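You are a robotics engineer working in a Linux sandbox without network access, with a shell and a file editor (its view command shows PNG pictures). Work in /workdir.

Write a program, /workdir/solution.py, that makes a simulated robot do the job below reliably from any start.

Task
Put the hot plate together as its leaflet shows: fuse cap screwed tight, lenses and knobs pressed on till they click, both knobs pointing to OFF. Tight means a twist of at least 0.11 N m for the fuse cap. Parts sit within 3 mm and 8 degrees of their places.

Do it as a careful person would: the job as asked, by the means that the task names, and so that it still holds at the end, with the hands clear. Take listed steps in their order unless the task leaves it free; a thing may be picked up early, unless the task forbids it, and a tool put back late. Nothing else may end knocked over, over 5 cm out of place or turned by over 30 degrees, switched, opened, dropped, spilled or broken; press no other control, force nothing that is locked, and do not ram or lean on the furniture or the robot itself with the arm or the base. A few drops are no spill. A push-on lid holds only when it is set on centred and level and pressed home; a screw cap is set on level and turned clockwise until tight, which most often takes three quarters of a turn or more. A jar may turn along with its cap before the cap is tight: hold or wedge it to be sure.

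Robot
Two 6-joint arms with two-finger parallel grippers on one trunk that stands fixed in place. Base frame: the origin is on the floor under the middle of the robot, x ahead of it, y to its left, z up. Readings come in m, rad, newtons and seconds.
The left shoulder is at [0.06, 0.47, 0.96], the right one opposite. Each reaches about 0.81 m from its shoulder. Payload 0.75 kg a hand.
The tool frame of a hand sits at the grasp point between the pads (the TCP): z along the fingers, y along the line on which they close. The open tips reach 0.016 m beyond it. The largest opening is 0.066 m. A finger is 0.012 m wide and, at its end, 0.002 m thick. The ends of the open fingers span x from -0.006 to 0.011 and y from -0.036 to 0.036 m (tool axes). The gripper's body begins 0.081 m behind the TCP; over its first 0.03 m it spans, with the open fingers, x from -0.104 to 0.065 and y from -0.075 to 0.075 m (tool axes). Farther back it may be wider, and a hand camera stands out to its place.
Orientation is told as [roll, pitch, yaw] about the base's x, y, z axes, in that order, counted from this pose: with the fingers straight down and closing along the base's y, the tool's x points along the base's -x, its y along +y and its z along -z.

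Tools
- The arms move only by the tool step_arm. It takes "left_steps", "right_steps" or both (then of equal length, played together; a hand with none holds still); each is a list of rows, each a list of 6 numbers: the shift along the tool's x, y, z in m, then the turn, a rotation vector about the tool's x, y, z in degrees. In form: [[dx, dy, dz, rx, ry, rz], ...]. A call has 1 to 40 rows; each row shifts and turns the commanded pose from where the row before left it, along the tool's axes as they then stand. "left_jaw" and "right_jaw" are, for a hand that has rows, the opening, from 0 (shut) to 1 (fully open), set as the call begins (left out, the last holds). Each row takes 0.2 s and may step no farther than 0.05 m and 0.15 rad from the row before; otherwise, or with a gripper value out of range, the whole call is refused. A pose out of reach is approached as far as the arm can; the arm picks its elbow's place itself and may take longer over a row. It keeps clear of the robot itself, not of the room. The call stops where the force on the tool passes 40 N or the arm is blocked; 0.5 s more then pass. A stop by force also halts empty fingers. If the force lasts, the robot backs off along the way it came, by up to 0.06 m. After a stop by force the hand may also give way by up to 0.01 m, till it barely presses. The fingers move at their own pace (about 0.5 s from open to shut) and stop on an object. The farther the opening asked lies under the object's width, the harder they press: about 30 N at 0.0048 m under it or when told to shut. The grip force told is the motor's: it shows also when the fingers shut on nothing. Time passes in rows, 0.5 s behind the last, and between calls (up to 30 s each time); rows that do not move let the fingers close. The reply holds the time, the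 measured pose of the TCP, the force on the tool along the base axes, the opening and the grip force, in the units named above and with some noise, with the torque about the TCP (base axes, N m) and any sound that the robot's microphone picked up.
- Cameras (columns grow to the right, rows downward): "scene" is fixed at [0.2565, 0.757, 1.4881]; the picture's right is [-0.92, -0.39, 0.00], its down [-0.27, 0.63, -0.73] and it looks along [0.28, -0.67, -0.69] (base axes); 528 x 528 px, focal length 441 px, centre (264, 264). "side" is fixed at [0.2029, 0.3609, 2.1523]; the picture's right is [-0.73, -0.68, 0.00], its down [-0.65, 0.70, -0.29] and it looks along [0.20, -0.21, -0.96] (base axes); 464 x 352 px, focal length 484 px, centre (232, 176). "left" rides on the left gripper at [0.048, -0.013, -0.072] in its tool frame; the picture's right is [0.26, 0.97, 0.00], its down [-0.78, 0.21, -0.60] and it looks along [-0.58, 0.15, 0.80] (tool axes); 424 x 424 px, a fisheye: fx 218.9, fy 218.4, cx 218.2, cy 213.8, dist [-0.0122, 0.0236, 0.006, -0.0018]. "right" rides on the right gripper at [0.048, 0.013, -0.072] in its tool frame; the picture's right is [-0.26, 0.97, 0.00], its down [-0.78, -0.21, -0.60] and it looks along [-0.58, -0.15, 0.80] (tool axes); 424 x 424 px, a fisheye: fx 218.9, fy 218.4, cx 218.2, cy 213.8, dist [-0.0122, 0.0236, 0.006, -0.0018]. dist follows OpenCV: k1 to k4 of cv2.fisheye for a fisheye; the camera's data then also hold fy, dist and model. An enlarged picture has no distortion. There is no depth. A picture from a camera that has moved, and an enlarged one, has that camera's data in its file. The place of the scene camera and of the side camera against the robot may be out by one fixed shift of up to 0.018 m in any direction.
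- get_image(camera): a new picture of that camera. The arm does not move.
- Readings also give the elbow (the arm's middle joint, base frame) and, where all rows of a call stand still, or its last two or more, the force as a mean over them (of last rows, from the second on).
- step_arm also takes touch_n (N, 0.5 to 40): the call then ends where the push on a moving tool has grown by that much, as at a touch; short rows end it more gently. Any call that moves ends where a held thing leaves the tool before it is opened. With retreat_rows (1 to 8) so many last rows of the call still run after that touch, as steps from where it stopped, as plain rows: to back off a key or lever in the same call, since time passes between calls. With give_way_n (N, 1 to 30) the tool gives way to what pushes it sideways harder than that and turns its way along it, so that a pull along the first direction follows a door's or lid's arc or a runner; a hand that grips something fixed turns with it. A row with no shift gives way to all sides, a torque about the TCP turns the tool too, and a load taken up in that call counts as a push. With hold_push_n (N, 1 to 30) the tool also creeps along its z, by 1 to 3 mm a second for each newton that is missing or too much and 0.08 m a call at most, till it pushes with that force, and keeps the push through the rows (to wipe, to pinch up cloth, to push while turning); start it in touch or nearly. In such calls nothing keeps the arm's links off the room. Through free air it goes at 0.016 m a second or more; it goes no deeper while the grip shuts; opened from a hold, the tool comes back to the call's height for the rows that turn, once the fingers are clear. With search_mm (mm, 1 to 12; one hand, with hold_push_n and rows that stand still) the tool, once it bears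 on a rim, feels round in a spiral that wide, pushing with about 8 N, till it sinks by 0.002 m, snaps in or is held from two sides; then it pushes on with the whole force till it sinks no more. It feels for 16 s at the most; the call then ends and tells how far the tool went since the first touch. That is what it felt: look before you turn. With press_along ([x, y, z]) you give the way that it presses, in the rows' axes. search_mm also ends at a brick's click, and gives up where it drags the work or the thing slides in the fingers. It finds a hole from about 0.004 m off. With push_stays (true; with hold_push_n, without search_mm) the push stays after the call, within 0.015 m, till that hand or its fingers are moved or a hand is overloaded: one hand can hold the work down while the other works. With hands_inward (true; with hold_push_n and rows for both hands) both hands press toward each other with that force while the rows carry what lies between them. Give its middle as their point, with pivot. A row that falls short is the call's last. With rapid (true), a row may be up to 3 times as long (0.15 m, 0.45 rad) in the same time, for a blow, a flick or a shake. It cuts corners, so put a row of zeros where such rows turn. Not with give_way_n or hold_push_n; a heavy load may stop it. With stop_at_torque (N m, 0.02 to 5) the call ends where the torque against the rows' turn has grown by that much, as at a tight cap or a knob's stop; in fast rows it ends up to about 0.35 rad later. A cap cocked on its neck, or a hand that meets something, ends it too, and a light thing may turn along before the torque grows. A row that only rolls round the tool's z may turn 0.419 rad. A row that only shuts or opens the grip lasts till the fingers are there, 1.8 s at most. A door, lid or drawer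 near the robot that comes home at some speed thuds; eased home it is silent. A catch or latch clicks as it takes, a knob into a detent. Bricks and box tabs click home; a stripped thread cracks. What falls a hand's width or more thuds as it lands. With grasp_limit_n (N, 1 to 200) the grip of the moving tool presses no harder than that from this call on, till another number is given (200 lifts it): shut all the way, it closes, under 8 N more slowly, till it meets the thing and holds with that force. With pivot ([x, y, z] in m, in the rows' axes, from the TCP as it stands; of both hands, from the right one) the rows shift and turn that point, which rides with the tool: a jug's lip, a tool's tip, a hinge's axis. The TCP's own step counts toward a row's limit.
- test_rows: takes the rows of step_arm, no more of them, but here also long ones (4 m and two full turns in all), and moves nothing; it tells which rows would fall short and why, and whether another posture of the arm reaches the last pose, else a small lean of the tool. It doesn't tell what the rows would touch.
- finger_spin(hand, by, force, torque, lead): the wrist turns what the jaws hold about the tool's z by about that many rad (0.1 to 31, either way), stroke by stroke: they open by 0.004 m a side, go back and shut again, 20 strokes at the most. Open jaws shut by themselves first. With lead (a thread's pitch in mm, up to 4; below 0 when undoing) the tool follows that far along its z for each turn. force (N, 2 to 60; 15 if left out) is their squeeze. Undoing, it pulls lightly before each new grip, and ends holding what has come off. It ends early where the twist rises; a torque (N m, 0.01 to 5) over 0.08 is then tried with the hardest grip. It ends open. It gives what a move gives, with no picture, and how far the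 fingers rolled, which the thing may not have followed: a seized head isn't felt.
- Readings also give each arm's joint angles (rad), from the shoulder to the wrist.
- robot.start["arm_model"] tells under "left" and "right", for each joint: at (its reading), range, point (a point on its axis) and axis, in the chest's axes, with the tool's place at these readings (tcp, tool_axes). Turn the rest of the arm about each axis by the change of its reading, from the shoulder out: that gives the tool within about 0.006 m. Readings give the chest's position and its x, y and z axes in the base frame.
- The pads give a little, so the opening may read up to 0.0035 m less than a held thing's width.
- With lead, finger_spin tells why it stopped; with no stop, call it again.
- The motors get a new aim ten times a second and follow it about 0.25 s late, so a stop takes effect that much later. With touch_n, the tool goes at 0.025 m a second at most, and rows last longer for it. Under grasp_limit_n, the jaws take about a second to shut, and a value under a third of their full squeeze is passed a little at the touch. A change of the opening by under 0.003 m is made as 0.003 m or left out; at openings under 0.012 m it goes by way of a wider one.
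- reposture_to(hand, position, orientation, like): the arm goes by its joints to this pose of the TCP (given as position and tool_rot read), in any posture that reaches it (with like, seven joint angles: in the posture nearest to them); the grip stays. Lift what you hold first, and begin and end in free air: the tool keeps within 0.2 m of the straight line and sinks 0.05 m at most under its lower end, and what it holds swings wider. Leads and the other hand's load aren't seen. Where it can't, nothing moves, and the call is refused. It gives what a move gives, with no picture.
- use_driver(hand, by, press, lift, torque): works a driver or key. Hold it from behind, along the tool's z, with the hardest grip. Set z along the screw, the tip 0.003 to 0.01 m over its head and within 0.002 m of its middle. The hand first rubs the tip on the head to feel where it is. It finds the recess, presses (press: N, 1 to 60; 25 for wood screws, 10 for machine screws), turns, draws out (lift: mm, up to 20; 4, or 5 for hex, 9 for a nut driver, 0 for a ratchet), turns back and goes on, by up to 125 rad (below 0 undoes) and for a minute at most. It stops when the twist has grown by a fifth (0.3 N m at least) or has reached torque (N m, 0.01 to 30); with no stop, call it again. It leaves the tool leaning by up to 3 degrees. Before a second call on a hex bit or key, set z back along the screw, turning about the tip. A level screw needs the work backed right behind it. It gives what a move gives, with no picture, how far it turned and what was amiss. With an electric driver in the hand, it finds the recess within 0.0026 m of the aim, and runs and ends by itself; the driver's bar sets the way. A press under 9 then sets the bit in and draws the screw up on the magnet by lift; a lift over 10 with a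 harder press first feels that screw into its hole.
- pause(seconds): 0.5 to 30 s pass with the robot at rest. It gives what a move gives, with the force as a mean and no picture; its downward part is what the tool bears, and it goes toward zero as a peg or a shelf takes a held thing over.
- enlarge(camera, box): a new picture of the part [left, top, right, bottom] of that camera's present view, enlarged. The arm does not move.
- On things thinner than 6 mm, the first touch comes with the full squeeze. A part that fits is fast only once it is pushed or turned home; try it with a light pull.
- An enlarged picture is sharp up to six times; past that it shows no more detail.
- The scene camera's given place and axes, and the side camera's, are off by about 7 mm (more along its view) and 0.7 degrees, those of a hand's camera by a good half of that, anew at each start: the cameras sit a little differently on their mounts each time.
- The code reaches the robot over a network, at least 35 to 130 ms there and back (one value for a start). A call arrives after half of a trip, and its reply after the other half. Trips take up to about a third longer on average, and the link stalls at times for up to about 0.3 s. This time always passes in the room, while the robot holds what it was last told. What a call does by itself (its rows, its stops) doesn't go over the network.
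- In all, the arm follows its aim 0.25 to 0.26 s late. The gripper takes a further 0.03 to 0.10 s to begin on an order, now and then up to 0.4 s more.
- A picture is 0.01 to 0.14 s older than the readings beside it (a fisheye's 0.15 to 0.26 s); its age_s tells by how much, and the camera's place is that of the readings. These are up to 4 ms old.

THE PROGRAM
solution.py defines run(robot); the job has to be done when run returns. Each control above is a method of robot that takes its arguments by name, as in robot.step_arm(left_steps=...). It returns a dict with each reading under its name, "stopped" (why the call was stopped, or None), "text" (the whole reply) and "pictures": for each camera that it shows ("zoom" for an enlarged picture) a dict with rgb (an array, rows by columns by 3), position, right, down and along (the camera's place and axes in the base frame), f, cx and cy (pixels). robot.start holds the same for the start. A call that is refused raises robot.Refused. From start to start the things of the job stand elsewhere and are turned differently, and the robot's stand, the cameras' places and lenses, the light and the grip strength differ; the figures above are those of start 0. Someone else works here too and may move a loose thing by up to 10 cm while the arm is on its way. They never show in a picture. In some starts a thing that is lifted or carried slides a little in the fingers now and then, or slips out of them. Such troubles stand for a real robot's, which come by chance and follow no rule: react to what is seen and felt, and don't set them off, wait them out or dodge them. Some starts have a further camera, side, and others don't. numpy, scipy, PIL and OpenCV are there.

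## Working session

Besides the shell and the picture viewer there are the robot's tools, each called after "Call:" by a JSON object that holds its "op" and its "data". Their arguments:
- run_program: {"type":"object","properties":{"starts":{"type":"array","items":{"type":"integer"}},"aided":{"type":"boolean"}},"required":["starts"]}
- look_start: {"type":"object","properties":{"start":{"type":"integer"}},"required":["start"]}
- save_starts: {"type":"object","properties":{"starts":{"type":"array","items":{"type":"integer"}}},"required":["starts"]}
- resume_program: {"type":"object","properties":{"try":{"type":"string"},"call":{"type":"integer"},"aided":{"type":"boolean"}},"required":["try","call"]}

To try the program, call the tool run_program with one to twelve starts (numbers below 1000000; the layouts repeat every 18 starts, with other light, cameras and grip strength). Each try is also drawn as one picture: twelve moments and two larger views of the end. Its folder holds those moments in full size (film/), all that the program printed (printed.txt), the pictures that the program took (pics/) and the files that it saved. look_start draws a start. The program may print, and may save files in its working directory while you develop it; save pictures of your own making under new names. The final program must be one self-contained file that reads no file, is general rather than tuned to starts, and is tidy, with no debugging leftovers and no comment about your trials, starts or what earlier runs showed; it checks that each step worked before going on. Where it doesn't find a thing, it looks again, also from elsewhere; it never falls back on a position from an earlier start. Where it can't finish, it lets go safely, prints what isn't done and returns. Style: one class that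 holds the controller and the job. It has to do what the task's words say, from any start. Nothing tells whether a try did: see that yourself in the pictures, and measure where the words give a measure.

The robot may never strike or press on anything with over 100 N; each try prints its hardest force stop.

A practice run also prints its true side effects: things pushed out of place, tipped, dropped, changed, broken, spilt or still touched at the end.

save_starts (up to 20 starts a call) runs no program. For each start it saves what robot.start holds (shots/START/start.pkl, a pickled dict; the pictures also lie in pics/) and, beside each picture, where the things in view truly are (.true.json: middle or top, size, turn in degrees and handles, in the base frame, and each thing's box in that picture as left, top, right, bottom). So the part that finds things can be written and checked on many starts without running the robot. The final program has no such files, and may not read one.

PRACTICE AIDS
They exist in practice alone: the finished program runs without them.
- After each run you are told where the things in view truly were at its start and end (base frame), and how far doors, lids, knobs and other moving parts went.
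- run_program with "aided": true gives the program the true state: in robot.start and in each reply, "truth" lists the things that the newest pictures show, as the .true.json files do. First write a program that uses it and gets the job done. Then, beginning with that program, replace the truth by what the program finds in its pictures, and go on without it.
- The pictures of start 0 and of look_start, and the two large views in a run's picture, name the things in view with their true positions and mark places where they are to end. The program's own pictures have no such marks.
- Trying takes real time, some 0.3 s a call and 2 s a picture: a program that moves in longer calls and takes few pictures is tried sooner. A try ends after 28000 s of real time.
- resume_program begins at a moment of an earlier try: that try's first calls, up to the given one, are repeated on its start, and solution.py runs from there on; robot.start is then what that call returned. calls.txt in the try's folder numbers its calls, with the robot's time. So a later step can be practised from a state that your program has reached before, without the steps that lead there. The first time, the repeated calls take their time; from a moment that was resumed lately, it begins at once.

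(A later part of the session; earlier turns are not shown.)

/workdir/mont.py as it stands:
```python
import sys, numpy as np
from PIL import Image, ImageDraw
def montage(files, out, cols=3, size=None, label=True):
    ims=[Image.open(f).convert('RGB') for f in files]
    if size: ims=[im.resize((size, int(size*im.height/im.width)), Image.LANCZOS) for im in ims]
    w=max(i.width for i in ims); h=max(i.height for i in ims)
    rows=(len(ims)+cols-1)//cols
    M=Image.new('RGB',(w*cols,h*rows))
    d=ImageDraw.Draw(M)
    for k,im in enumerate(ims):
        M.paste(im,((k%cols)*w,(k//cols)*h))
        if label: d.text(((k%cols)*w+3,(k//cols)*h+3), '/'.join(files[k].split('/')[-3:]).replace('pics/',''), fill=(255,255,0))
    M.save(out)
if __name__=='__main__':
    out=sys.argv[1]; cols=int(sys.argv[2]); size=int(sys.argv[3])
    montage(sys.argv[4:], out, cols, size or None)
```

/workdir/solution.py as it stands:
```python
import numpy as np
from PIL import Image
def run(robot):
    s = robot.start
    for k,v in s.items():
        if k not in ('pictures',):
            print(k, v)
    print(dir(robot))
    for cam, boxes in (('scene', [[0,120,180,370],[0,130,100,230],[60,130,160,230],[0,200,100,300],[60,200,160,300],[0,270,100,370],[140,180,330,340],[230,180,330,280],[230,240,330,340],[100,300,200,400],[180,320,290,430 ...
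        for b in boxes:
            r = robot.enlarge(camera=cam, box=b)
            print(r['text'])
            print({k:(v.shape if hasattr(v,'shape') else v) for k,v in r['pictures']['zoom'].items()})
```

View /workdir/tmp/a.png

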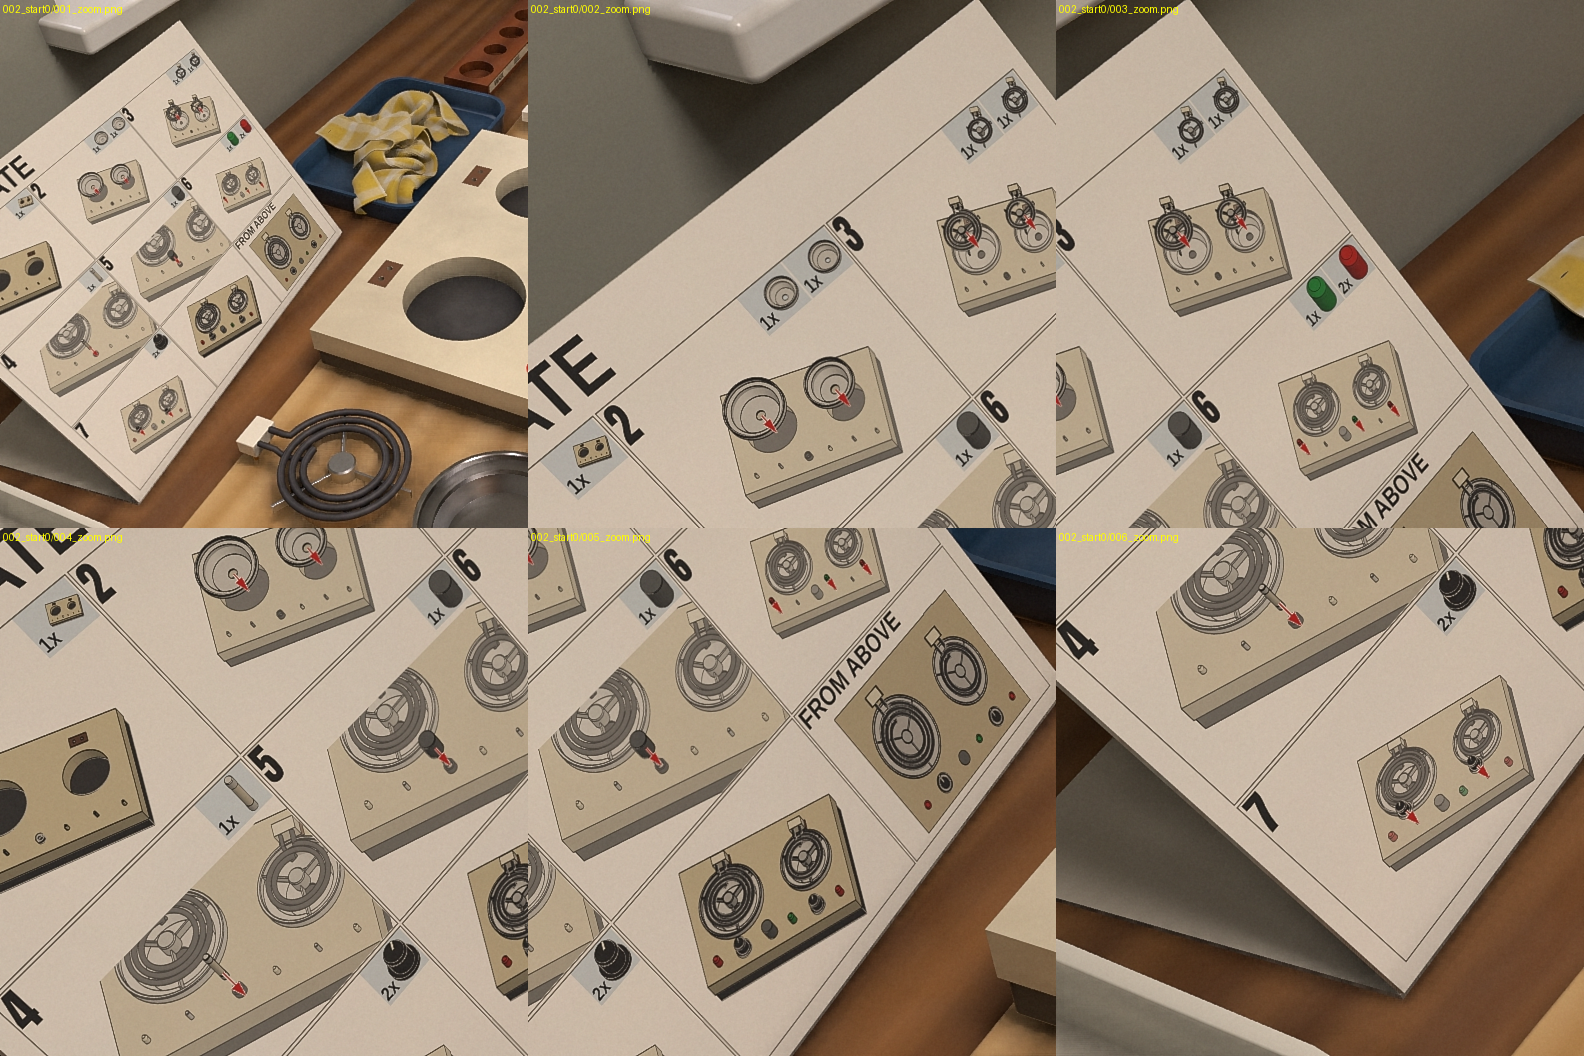

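View /workdir/tmp/b.png

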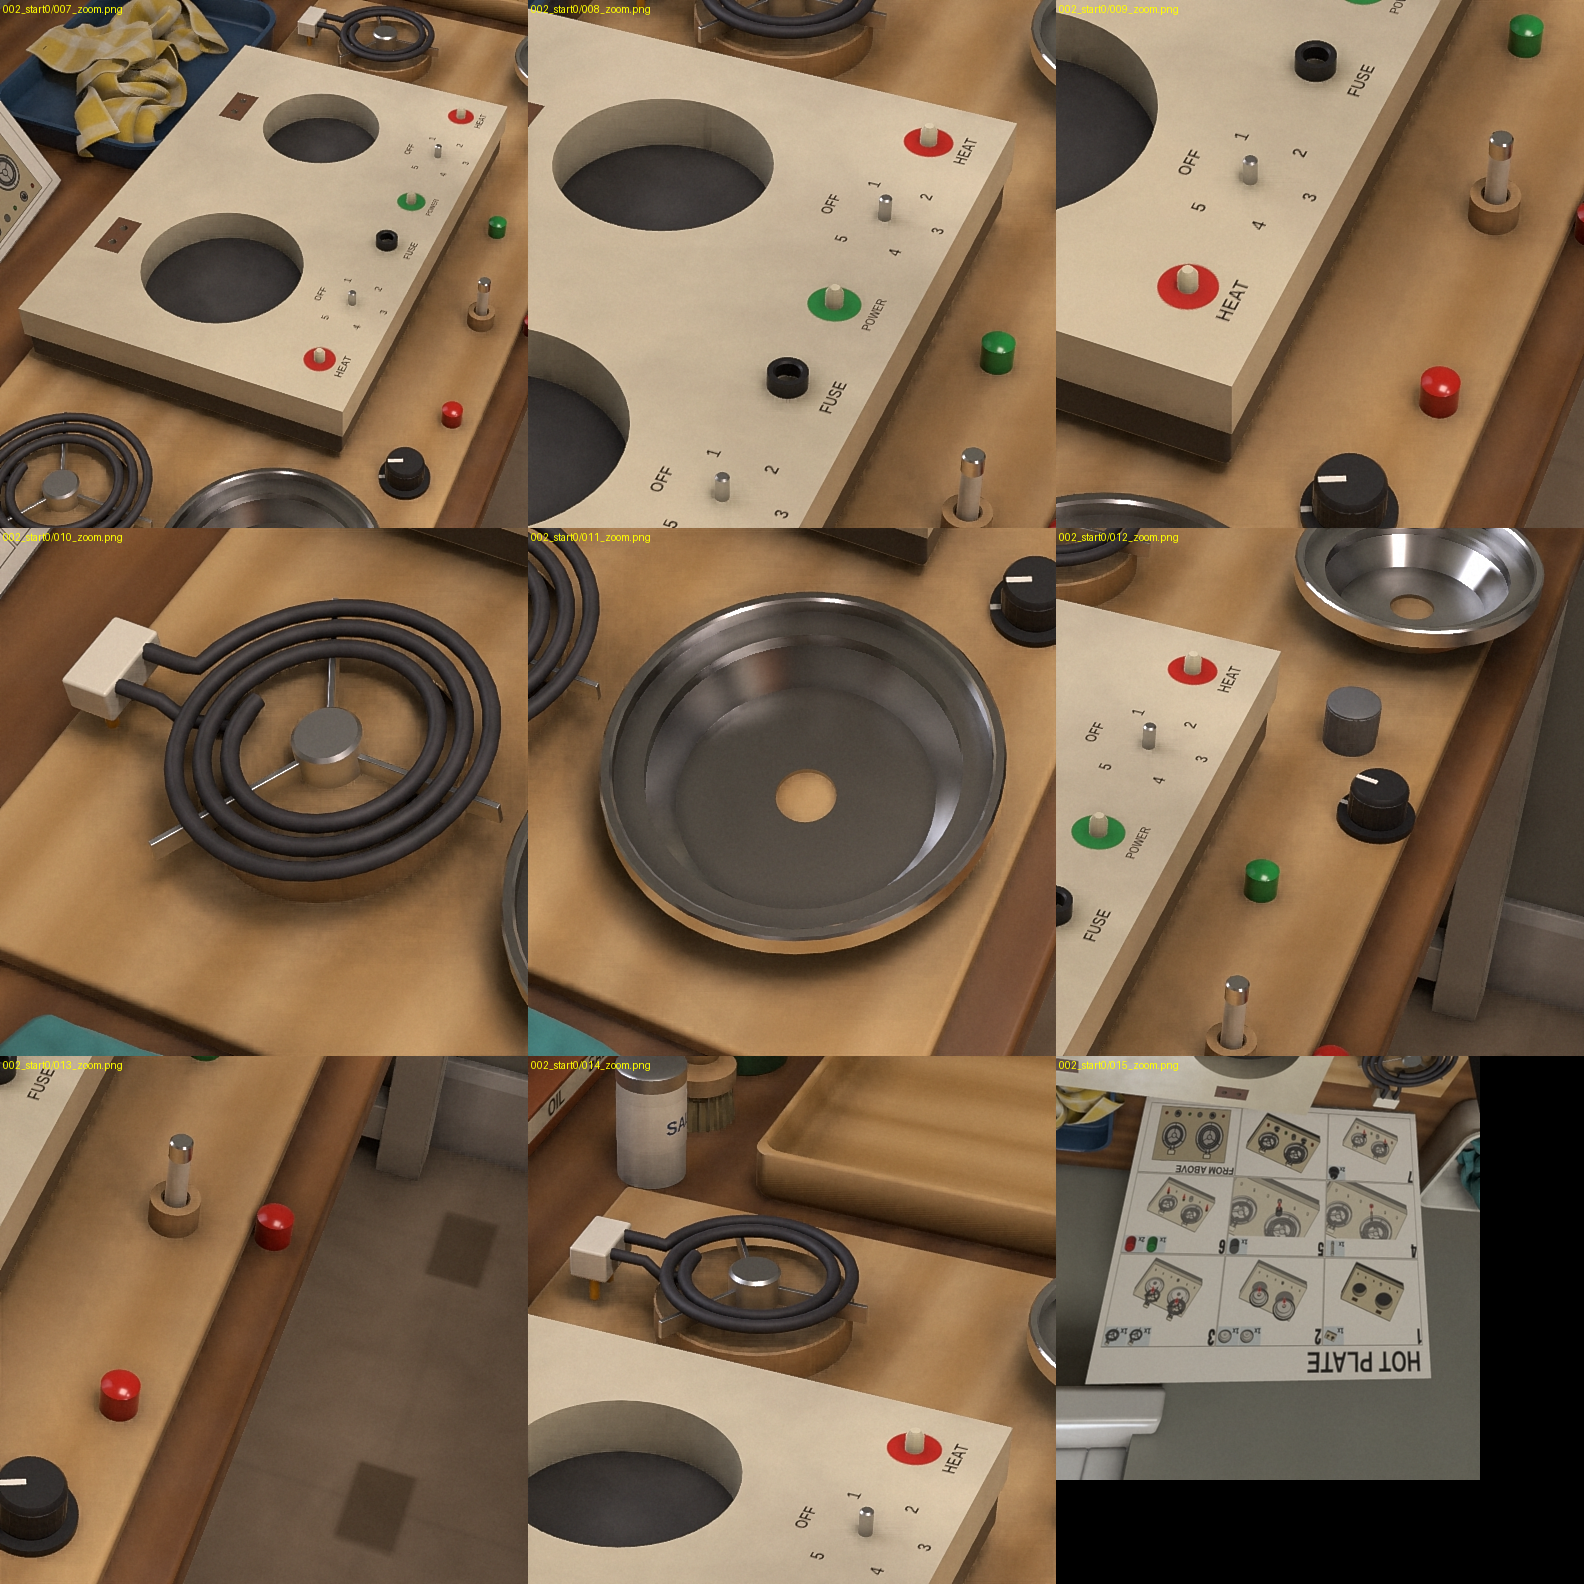

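```bash
cd /workdir; python3 mont.py tmp/a.png 3 0 $(for i in 0 1 2 3 4 5 6 7 8; do echo shots/$i/pics/000_scene.png; done); python3 mont.py tmp/b.png 3 0 $(for i in 9 10 11 12 13 14 15 16 17; do echo shots/$i/pics/000_scene.png; done)
python3 - <<'EOF'
import pickle, json, glob, numpy as np
for i in range(18):
    s=pickle.load(open(f'shots/{i}/start.pkl','rb'))
    T={}
    for f in glob.glob(f'shots/{i}/pics/*.true.json'):
        for t in json.load(open(f))['things']:
            T[(t['name'],tuple(t['centre']))]=t
    print('==',i, list(s['pictures']), s['left_position'], s['right_position'], s['chest position'], 'sh', s['arm_model']['left']['point'][1], 'scene', np.round(s['pictures']['scene']['position'],2), s['pictures']['scene']['f'])
    print('  '+'; '.join(f"{k[0].replace('chrome ','').replace('heating ','').replace('lamp ','').replace('control ','').replace('cartridge ','').replace('hot plate parts','')} {t['centre']} {t['yaw']:.0f}" + (f" tilt {t['tilt']}" if t['tilt'] else '') for k,t in sorted(T.items())))
EOF
```

```text
== 0 ['scene', 'right', 'left', 'side'] [0.2692, 0.1041, 1.0633] [0.3242, -0.1396, 1.0591] [0.0001, 0.0001, 0.9601] sh [0.06, 0.47, 0.0] scene [0.26 0.76 1.49] 440.7
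  fuse [0.427, 0.075, 0.776] -90; knob [0.412, -0.111, 0.763] -98; knob [0.429, 0.25, 0.763] -65; fuse cap [0.441, -0.167, 0.764] 58; green lens [0.448, -0.038, 0.76] 92; hot plate [0.612, 0.055, 0.788] -90;  board [0.575, 0.055, 0.755] -90; large bowl [0.48, 0.37, 0.768] -90; large element [0.658, 0.37, 0.77] -90; red lens [0.386, 0.057, 0.748] 20; red lens [0.415, 0.184, 0.76] -25; small bowl [0.441, -0.292, 0.768] 57; small element [0.658, -0.26, 0.77] -90
== 1 ['scene', 'right', 'left', 'side'] [0.3388, 0.0973, 0.9889] [0.3763, -0.1798, 0.9895] [0.0001, -0.0, 0.9599] sh [0.06, 0.47, 0.0] scene [ 0.82 -0.56  1.61] 431.6
  fuse [0.327, 0.025, 0.776] -90; knob [0.284, 0.205, 0.759] 26 tilt 28; knob [0.331, -0.227, 0.763] -146; fuse cap [0.313, 0.09, 0.764] 52; green lens [0.285, -0.09, 0.748] 101; hot plate [0.512, 0.005, 0.788] -90;  board [0.475, 0.005, 0.755] -90; large bowl [0.38, 0.32, 0.768] -90; large element [0.558, 0.32, 0.77] -90; red lens [0.339, -0.088, 0.76] 131; red lens [0.344, -0.004, 0.76] -115; small bowl [0.354, -0.351, 0.768] 162; small element [0.551, -0.302, 0.77] 178
== 2 ['scene', 'right', 'left', 'side'] [0.3365, 0.1067, 1.0272] [0.4283, -0.2341, 0.9898] [0.0002, 0.0002, 0.9599] sh [0.06, 0.47, 0.0] scene [0.37 0.76 1.4 ] 477.8
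  fuse [0.427, -0.025, 0.776] -90; knob [0.429, 0.15, 0.763] -65; knob [0.602, -0.452, 0.763] 18; fuse cap [0.42, 0.099, 0.764] 4; green lens [0.385, -0.029, 0.748] -139; hot plate [0.612, -0.045, 0.788] -90;  board [0.575, -0.045, 0.755] -90; large bowl [0.48, 0.27, 0.768] -90; large element [0.658, 0.27, 0.77] -90; red lens [0.417, 0.019, 0.76] 162; red lens [0.438, -0.142, 0.76] 179; small bowl [0.48, -0.36, 0.768] -90; small element [0.658, -0.36, 0.77] -90
== 3 ['scene', 'right', 'left', 'side'] [0.3348, 0.1121, 1.0506] [0.4021, -0.2539, 1.0313] [-0.0001, -0.0001, 0.9599] sh [0.06, 0.47, 0.0] scene [ 1.02 -0.11  1.66] 460.7
  bamboo tray [0.5, -0.57, 0.755] -90; fuse [0.377, 0.025, 0.776] -90; knob [0.352, -0.191, 0.763] -105; knob [0.352, 0.207, 0.763] 69; fuse cap [0.376, -0.087, 0.764] 69; green lens [0.457, -0.229, 0.76] 88; hot plate [0.562, 0.005, 0.788] -90;  board [0.525, 0.005, 0.755] -90; large bowl [0.43, 0.32, 0.768] -90; large element [0.608, 0.32, 0.77] -90; red lens [0.328, 0.0, 0.748] -12; red lens [0.352, 0.057, 0.76] -109; scouring salt tub [0.705, -0.45, 0.773] -90; small bowl [0.414, -0.337, 0.768] -9; small element [0.629, -0.333, 0.77] -10
== 4 ['scene', 'right', 'left', 'side'] [0.349, 0.2297, 1.0524] [0.3431, -0.0782, 0.9886] [-0.0001, -0.0001, 0.96] sh [0.06, 0.47, 0.0] scene [-0.28 -0.69  1.74] 662.9
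  fuse [0.327, 0.075, 0.776] -90; knob [0.329, 0.25, 0.763] -65; knob [0.338, -0.068, 0.763] 21; fuse cap [0.326, 0.015, 0.764] 39; green lens [0.446, -0.358, 0.76] -106; hot plate [0.512, 0.055, 0.788] -90;  board [0.475, 0.055, 0.755] -90; large bowl [0.38, 0.37, 0.768] -90; large element [0.606, 0.371, 0.766] -179 tilt 19; red lens [0.298, 0.141, 0.76] -87; red lens [0.317, 0.175, 0.76] -48; small bowl [0.337, -0.277, 0.768] -7; small element [0.558, -0.26, 0.77] -90
== 5 ['scene', 'right', 'left', 'side'] [0.3357, 0.108, 1.032] [0.3224, -0.1431, 1.0348] [0.0003, -0.0001, 0.96] sh [0.06, 0.47, 0.0] scene [0.82 0.56 1.6 ] 481.2
  fuse [0.327, 0.025, 0.776] -90; knob [0.304, -0.118, 0.763] -39; knob [0.31, 0.207, 0.763] -173; fuse cap [0.327, -0.045, 0.764] -90; green lens [0.488, -0.387, 0.76] -88; hot plate [0.512, 0.005, 0.788] -90;  board [0.475, 0.005, 0.755] -90; large bowl [0.38, 0.32, 0.768] -90; large element [0.558, 0.32, 0.77] -90; red lens [0.296, -0.002, 0.76] 154; red lens [0.347, 0.09, 0.76] 64; small bowl [0.361, -0.317, 0.768] -167; small element [0.558, -0.31, 0.77] -90
== 6 ['scene', 'right', 'left', 'side'] [0.3104, 0.1697, 1.0849] [0.3371, -0.1028, 0.9889] [-0.0002, -0.0001, 0.9599] sh [0.06, 0.47, 0.0] scene [0.35 0.81 1.46] 475.8
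  fuse [0.427, 0.075, 0.776] -90; knob [0.429, -0.14, 0.763] -130; knob [0.429, 0.25, 0.763] -65; fuse cap [0.42, -0.017, 0.764] 75; green lens [0.598, -0.174, 0.76] 177; hot plate [0.612, 0.055, 0.788] -90;  board [0.575, 0.055, 0.755] -90; large bowl [0.48, 0.37, 0.768] -90; large element [0.658, 0.37, 0.77] -90; red lens [0.397, -0.087, 0.76] 147; red lens [0.401, 0.035, 0.76] 114; small bowl [0.48, -0.26, 0.768] -90; small element [0.658, -0.26, 0.77] -90
== 7 ['scene', 'right', 'left', 'side'] [0.3431, 0.0815, 1.0274] [0.3456, -0.2347, 1.0714] [-0.0001, -0.0, 0.9601] sh [0.06, 0.47, 0.0] scene [-0.34  0.72  1.73] 610.1
  fuse [0.327, 0.025, 0.776] -90; knob [0.311, -0.15, 0.763] 156; knob [0.329, 0.2, 0.763] -65; fuse cap [0.301, -0.012, 0.764] -91; green lens [0.307, -0.097, 0.76] -106; hot plate [0.512, 0.005, 0.788] -90;  board [0.475, 0.005, 0.755] -90; large bowl [0.38, 0.32, 0.768] -90; large element [0.558, 0.32, 0.77] -90; red lens [0.297, -0.218, 0.76] 24; red lens [0.316, 0.116, 0.76] 96; small bowl [0.38, -0.31, 0.768] -90; small element [0.553, -0.31, 0.77] 121
== 8 ['scene', 'right', 'left', 'side'] [0.2782, 0.0766, 1.075] [0.3448, -0.2362, 1.0301] [-0.0001, 0.0002, 0.9603] sh [0.06, 0.47, 0.0] scene [0.23 0.71 1.5 ] 461.7
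  fuse [0.327, -0.025, 0.776] -90; knob [0.297, -0.24, 0.763] -20; knob [0.32, 0.139, 0.763] 176; fuse cap [0.326, -0.124, 0.764] -79; green lens [0.345, -0.187, 0.76] 49; hot plate [0.512, -0.045, 0.788] -90;  board [0.475, -0.045, 0.755] -90; large bowl [0.38, 0.27, 0.768] -90; large element [0.558, 0.27, 0.77] -90; red lens [0.333, 0.046, 0.76] -132; red lens [0.337, -0.076, 0.76] 64; small bowl [0.38, -0.36, 0.768] -90; small element [0.558, -0.36, 0.77] -90
== 9 ['scene', 'right', 'left', 'side'] [0.3746, 0.1839, 1.0146] [0.3298, -0.1249, 0.9896] [0.0, 0.0001, 0.9599] sh [0.06, 0.47, 0.0] scene [-0.48  0.92  2.07] 725.3
  fuse [0.327, 0.075, 0.776] -90; knob [0.304, 0.155, 0.763] -80; knob [0.307, -0.126, 0.763] 87; fuse cap [0.343, 0.019, 0.764] 32; green lens [0.327, -0.07, 0.76] -90; hot plate [0.512, 0.055, 0.788] -90; hot plate leaflet [0.777, 0.237, 0.873] -88;  board [0.475, 0.055, 0.755] -90; large bowl [0.38, 0.37, 0.768] -90; large element [0.558, 0.37, 0.77] -90; red lens [0.3, 0.099, 0.76] -77; red lens [0.351, 0.15, 0.76] 171; small bowl [0.379, -0.282, 0.768] 120; small element [0.558, -0.26, 0.77] -90
== 10 ['scene', 'right', 'left', 'side'] [0.333, 0.1169, 0.989] [0.3714, -0.1905, 1.0185] [0.0, 0.0001, 0.96] sh [0.06, 0.47, 0.0] scene [0.33 0.82 1.44] 444.8
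  fuse [0.327, 0.025, 0.776] -90; knob [0.284, 0.2, 0.758] -90 tilt 31; knob [0.309, -0.206, 0.763] 102; fuse cap [0.315, -0.054, 0.764] 167; green lens [0.314, -0.106, 0.76] -85; hot plate [0.512, 0.005, 0.788] -90;  board [0.475, 0.005, 0.755] -90; large bowl [0.38, 0.32, 0.768] -90; large element [0.558, 0.32, 0.77] -90; red lens [0.299, 0.08, 0.76] -104; red lens [0.338, 0.212, 0.76] -107; small bowl [0.38, -0.31, 0.768] -90; small element [0.558, -0.31, 0.77] -90
== 11 ['scene', 'right', 'left', 'side'] [0.281, 0.0662, 1.0549] [0.3632, -0.2062, 1.0272] [-0.0001, -0.0001, 0.96] sh [0.06, 0.47, 0.0] scene [-0.56  1.04  1.87] 725.3
  fuse [0.327, 0.025, 0.776] -90; knob [0.286, -0.194, 0.759] -109 tilt 32; knob [0.307, 0.136, 0.763] 93; fuse cap [0.298, -0.061, 0.764] 112; green lens [0.34, -0.049, 0.76] 123; hot plate [0.512, 0.005, 0.788] -90;  board [0.475, 0.005, 0.755] -90; large bowl [0.38, 0.32, 0.768] -90; large element [0.558, 0.32, 0.77] -90; red lens [0.298, 0.022, 0.76] 146; red lens [0.352, -0.006, 0.76] 132; small bowl [0.358, -0.327, 0.768] -126; small element [0.595, -0.323, 0.769] -174 tilt 20
== 12 ['scene', 'right', 'left', 'side'] [0.3392, 0.094, 0.9887] [0.4224, -0.31, 1.0196] [0.0003, 0.0, 0.96] sh [0.06, 0.47, 0.0] scene [ 1.02 -0.24  1.61] 436.1
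  bamboo tray [0.5, -0.62, 0.755] -90; fuse [0.377, -0.025, 0.776] -90; knob [0.355, -0.276, 0.763] -115; knob [0.379, 0.15, 0.763] -65; fuse cap [0.53, -0.275, 0.764] -90; green lens [0.351, 0.009, 0.76] -125; hot plate [0.562, -0.045, 0.788] -90;  board [0.525, -0.045, 0.755] -90; large bowl [0.43, 0.27, 0.768] -90; large element [0.608, 0.27, 0.77] -90; red lens [0.336, -0.13, 0.748] 35; red lens [0.386, 0.093, 0.76] -98; scouring salt tub [0.705, -0.5, 0.773] -90; small bowl [0.451, -0.413, 0.768] 91; small element [0.608, -0.36, 0.77] -90
== 13 ['scene', 'right', 'left', 'side'] [0.3293, 0.1265, 0.9895] [0.3046, -0.1791, 1.0859] [-0.0, -0.0001, 0.9599] sh [0.06, 0.47, 0.0] scene [-0.52  0.73  2.14] 725.3
  fuse [0.327, 0.025, 0.776] -90; knob [0.302, -0.049, 0.763] 141; knob [0.329, 0.2, 0.763] -65; fuse cap [0.549, -0.226, 0.764] 73; green lens [0.391, -0.222, 0.76] 101; hot plate [0.512, 0.005, 0.788] -90;  board [0.475, 0.005, 0.755] -90; large bowl [0.38, 0.32, 0.768] -90; large element [0.558, 0.32, 0.77] -90; red lens [0.341, 0.124, 0.76] -92; red lens [0.349, -0.129, 0.76] -40; small bowl [0.38, -0.31, 0.768] -90; small element [0.558, -0.31, 0.77] -90
== 14 ['scene', 'right', 'left', 'side'] [0.3402, 0.0912, 1.0296] [0.4138, -0.2788, 1.0153] [0.0001, -0.0, 0.96] sh [0.06, 0.47, 0.0] scene [0.31 0.77 1.46] 526.4
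  bamboo tray [0.5, -0.57, 0.755] -90; fuse [0.377, 0.025, 0.776] -90; knob [0.363, -0.214, 0.763] 4; knob [0.391, 0.2, 0.763] -11; fuse cap [0.396, -0.151, 0.764] -105; green lens [0.328, -0.325, 0.748] 162; hot plate [0.562, 0.005, 0.788] -90;  board [0.525, 0.005, 0.755] -90; large bowl [0.43, 0.32, 0.768] -90; large element [0.608, 0.32, 0.77] -90; red lens [0.324, -0.117, 0.748] -28 tilt 180; red lens [0.389, -0.006, 0.76] -151; scouring salt tub [0.705, -0.45, 0.773] -90; small bowl [0.425, -0.33, 0.768] -179; small element [0.62, -0.295, 0.77] -177
== 15 ['scene', 'right', 'left', 'side'] [0.3313, 0.1213, 1.0119] [0.4102, -0.204, 0.9895] [-0.0001, -0.0, 0.9601] sh [0.06, 0.47, 0.0] scene [0.49 0.79 1.41] 445.1
  fuse [0.377, -0.025, 0.776] -90; knob [0.379, -0.24, 0.763] -130; knob [0.379, 0.15, 0.763] -65; fuse cap [0.368, -0.07, 0.764] -40; green lens [0.335, -0.151, 0.748] 24; hot plate [0.562, -0.045, 0.788] -90;  board [0.525, -0.045, 0.755] -90; large bowl [0.43, 0.27, 0.768] -90; large element [0.608, 0.27, 0.77] -90; red lens [0.356, 0.066, 0.76] 29; red lens [0.368, -0.187, 0.76] -164; small bowl [0.409, -0.361, 0.768] -165; small element [0.608, -0.37, 0.77] 17
== 16 ['scene', 'right', 'left', 'side'] [0.3398, 0.093, 0.9892] [0.3105, -0.1687, 1.0692] [0.0001, -0.0001, 0.9599] sh [0.06, 0.47, 0.0] scene [ 0.85 -0.7   1.87] 622.7
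  fuse [0.327, 0.025, 0.776] -90; knob [0.299, -0.188, 0.763] 170; knob [0.299, 0.198, 0.763] -51; fuse cap [0.327, -0.045, 0.764] -90; green lens [0.276, 0.017, 0.748] 14; hot plate [0.512, 0.005, 0.788] -90;  board [0.475, 0.005, 0.755] -90; large bowl [0.36, 0.317, 0.768] -178; large element [0.558, 0.32, 0.77] -90; red lens [0.301, 0.064, 0.76] -76; red lens [0.337, 0.053, 0.76] 111; small bowl [0.352, -0.302, 0.768] 87; small element [0.558, -0.31, 0.77] -90
== 17 ['scene', 'right', 'left', 'side'] [0.2812, 0.0632, 1.0688] [0.397, -0.3444, 1.073] [-0.0, 0.0, 0.9598] sh [0.06, 0.47, 0.0] scene [0.17 0.68 1.49] 440.0
  bamboo tray [0.45, -0.62, 0.755] -90; fuse [0.327, -0.025, 0.776] -90; knob [0.311, -0.245, 0.763] 127; knob [0.329, 0.15, 0.763] -65; fuse cap [0.302, -0.189, 0.764] 76; green lens [0.297, -0.05, 0.76] 57; hot plate [0.512, -0.045, 0.788] -90;  board [0.475, -0.045, 0.755] -90; large bowl [0.38, 0.27, 0.768] -90; large element [0.558, 0.27, 0.77] -90; red lens [0.286, -0.014, 0.748] 0 tilt 87; red lens [0.3, 0.019, 0.76] 167; scouring salt tub [0.655, -0.5, 0.773] -90; small bowl [0.38, -0.36, 0.768] -90; small element [0.55, -0.375, 0.77] 117
```

View /workdir/tmp/a.png

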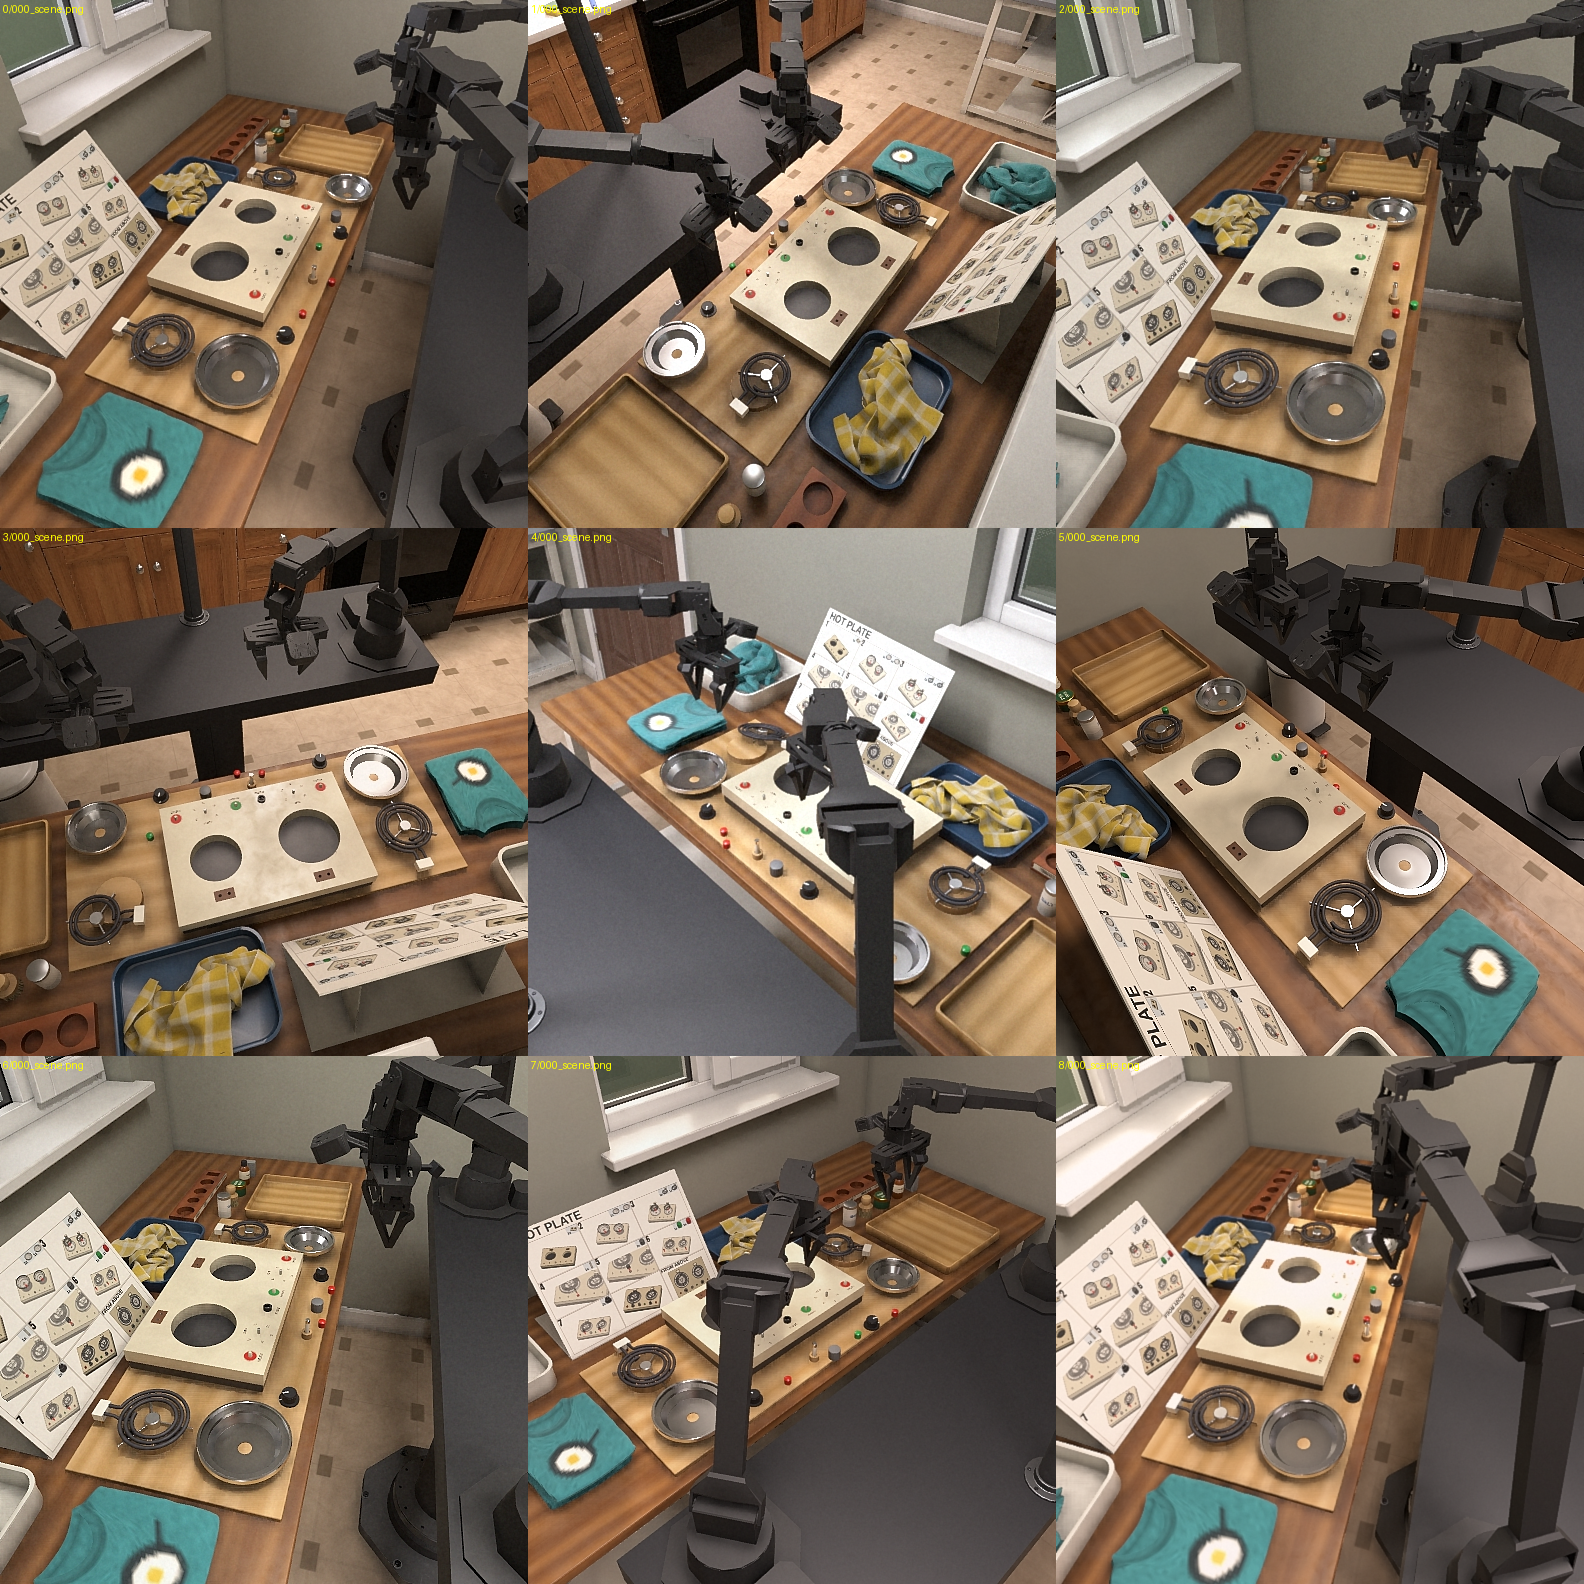

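View /workdir/tmp/b.png

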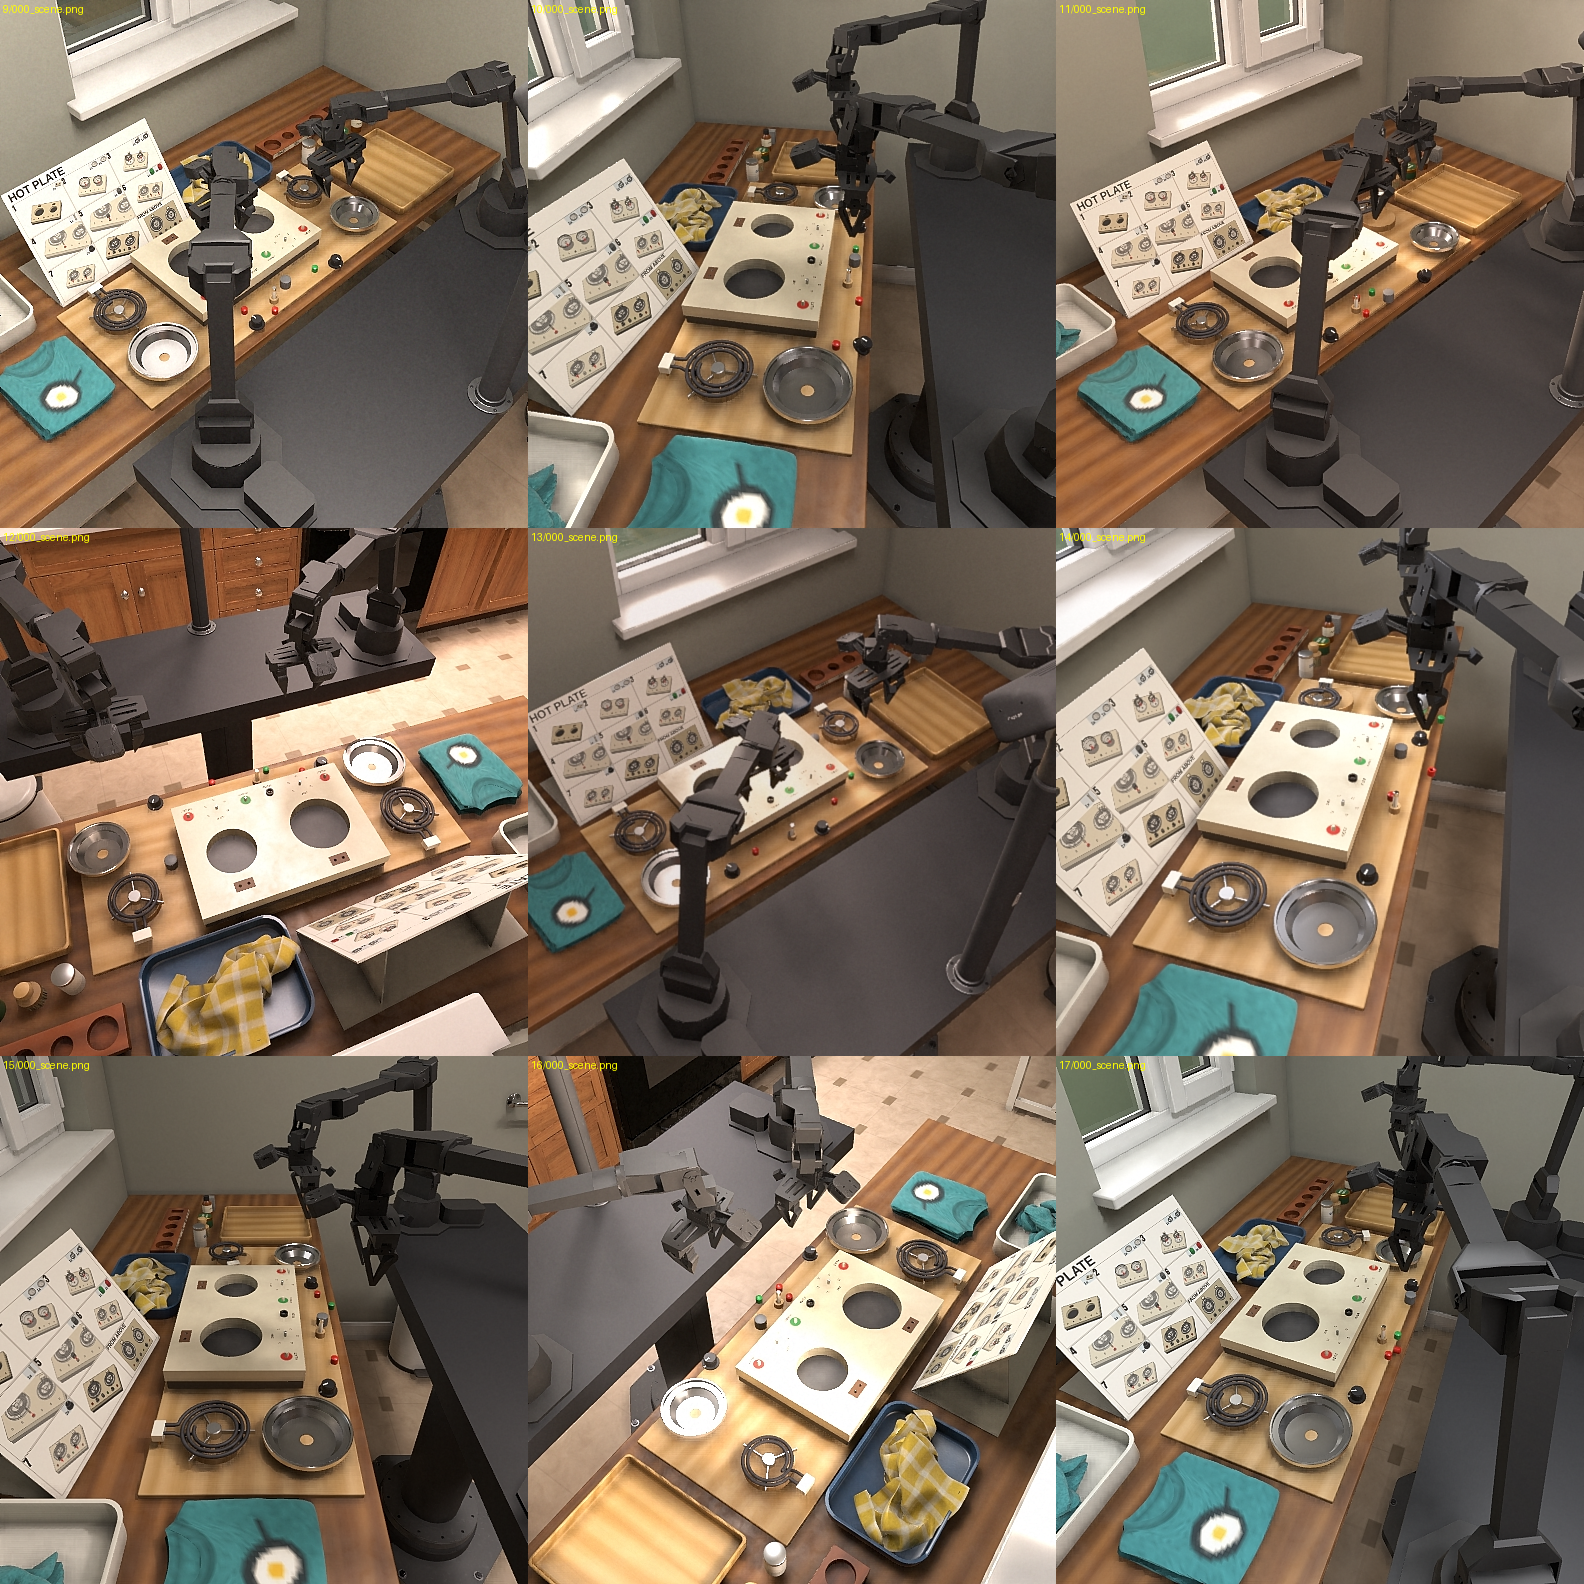

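```bash
cd /workdir; cat > exp_base.py <<'EOF'
import numpy as np, time, pickle
from scipy.spatial.transform import Rotation as Rot
R0 = np.diag([-1.,1,-1])
np.set_printoptions(precision=4, suppress=True, linewidth=200)
def down(yaw=0, roll=0, pitch=0):
    return Rot.from_euler('xyz',[roll,pitch,yaw],degrees=True).as_matrix()@R0
class X:
    def __init__(s, robot):
        s.r=robot; s.last=robot.start; s.log=[]
        s.cmd={h:s.pose(h) for h in ('left','right')}
    def pose(s,h):
        return np.array(s.last[h+'_position']), Rot.from_euler('xyz',s.last[h+'_tool_rot']).as_matrix()@R0
    def rows(s,h,p,R,step=0.03,ang=0.12,hold=0):
        p0,Ra=s.cmd[h]
        rv=Rot.from_matrix(Ra.T@R).as_rotvec()
        n=max(1,int(np.ceil(max(np.linalg.norm(p-p0)/step,np.linalg.norm(rv)/ang))))
        out=[]
        for k in range(n):
            Rk=Ra@Rot.from_rotvec(rv*k/n).as_matrix()
            out.append(list(Rk.T@(p-p0)/n)+list(np.degrees(rv/n)))
        return [[float(v) for v in r] for r in out]+[[0.]*6]*hold
    def go(s,h,p,R=None,jaw=None,step=0.03,hold=0,quiet=False,**kw):
        p=np.array(p,float); R=s.cmd[h][1] if R is None else R
        a={h+'_steps':s.rows(h,p,R,step=step,hold=hold)}
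        if jaw is not None: a[h+'_jaw']=jaw
        s.last=s.r.step_arm(**a,**kw); s.cmd[h]=(p,R)
        if not quiet: s.show(h)
        return s.last
    def show(s,h,tag=''):
        q,Q=s.pose(h); p,R=s.cmd[h]
        print(tag,h,'t',s.last['clock'],'cmd',p,'err mm',np.round((q-p)*1e3,1),'deg',np.round(Rot.from_matrix(Q@R.T).as_rotvec(degrees=True),2),'F',s.last[h+'_contact_force'],'w',s.last[h+'_grip_width'],s.last['stopped'],list(s.last.get('pictures',{})))
EOF
cat exp_base.py > solution.py; cat >> solution.py <<'EOF'
def run(robot):
    x=X(robot)
    r=x.go('left',[0.40,0.15,0.98],down())
    print(r['text']); print([k for k in r])
    r=robot.get_image(camera='left'); print(r['text']); print([k for k in r])
    x.go('left',[0.40,0.15,0.98],hold=3)
    x.go('left',[0.45,0.15,0.90])
    robot.get_image(camera='left')
    for k in range(8): x.go('left',[0.45+0.001*(k+1),0.15,0.90])
    for k in range(8): x.go('left',[0.458-0.001*(k+1),0.15,0.90])
    for k in range(8): x.go('left',[0.45,0.15+0.001*(k+1),0.90])
    for k in range(8): x.go('left',[0.45,0.158-0.001*(k+1),0.90])
    for k in range(8): x.go('left',[0.45,0.15,0.90+0.001*(k+1)])
    for k in range(8): x.go('left',[0.45,0.15,0.908-0.001*(k+1)])
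    x.last=robot.pause(seconds=3); x.show('left')
    robot.get_image(camera='left')
    x.go('left',[0.50,0.15,0.86]); robot.get_image(camera='left')
    x.go('left',[0.50,0.15,0.86],jaw=0.3,hold=3); robot.get_image(camera='left')
    x.go('left',[0.50,0.15,0.86],jaw=0.0,hold=3); robot.get_image(camera='left')
    r=robot.enlarge(camera='left',box=[150,150,290,290]); print({k:v for k,v in r['pictures']['zoom'].items() if k!='rgb'})
    r=robot.enlarge(camera='left',box=[20,50,160,190]); print({k:v for k,v in r['pictures']['zoom'].items() if k!='rgb'})
    r=robot.enlarge(camera='left',box=[60,60,370,370]); print({k:v for k,v in r['pictures']['zoom'].items() if k!='rgb'})
    r=robot.enlarge(camera='left',box=[180,100,260,260]); print({k:(v if k!='rgb' else v.shape) for k,v in r['pictures']['zoom'].items()})
    r=robot.get_image(camera='left'); print({k:v for k,v in r['pictures']['left'].items() if k!='rgb'})
EOF
```

```text
(no output)
```

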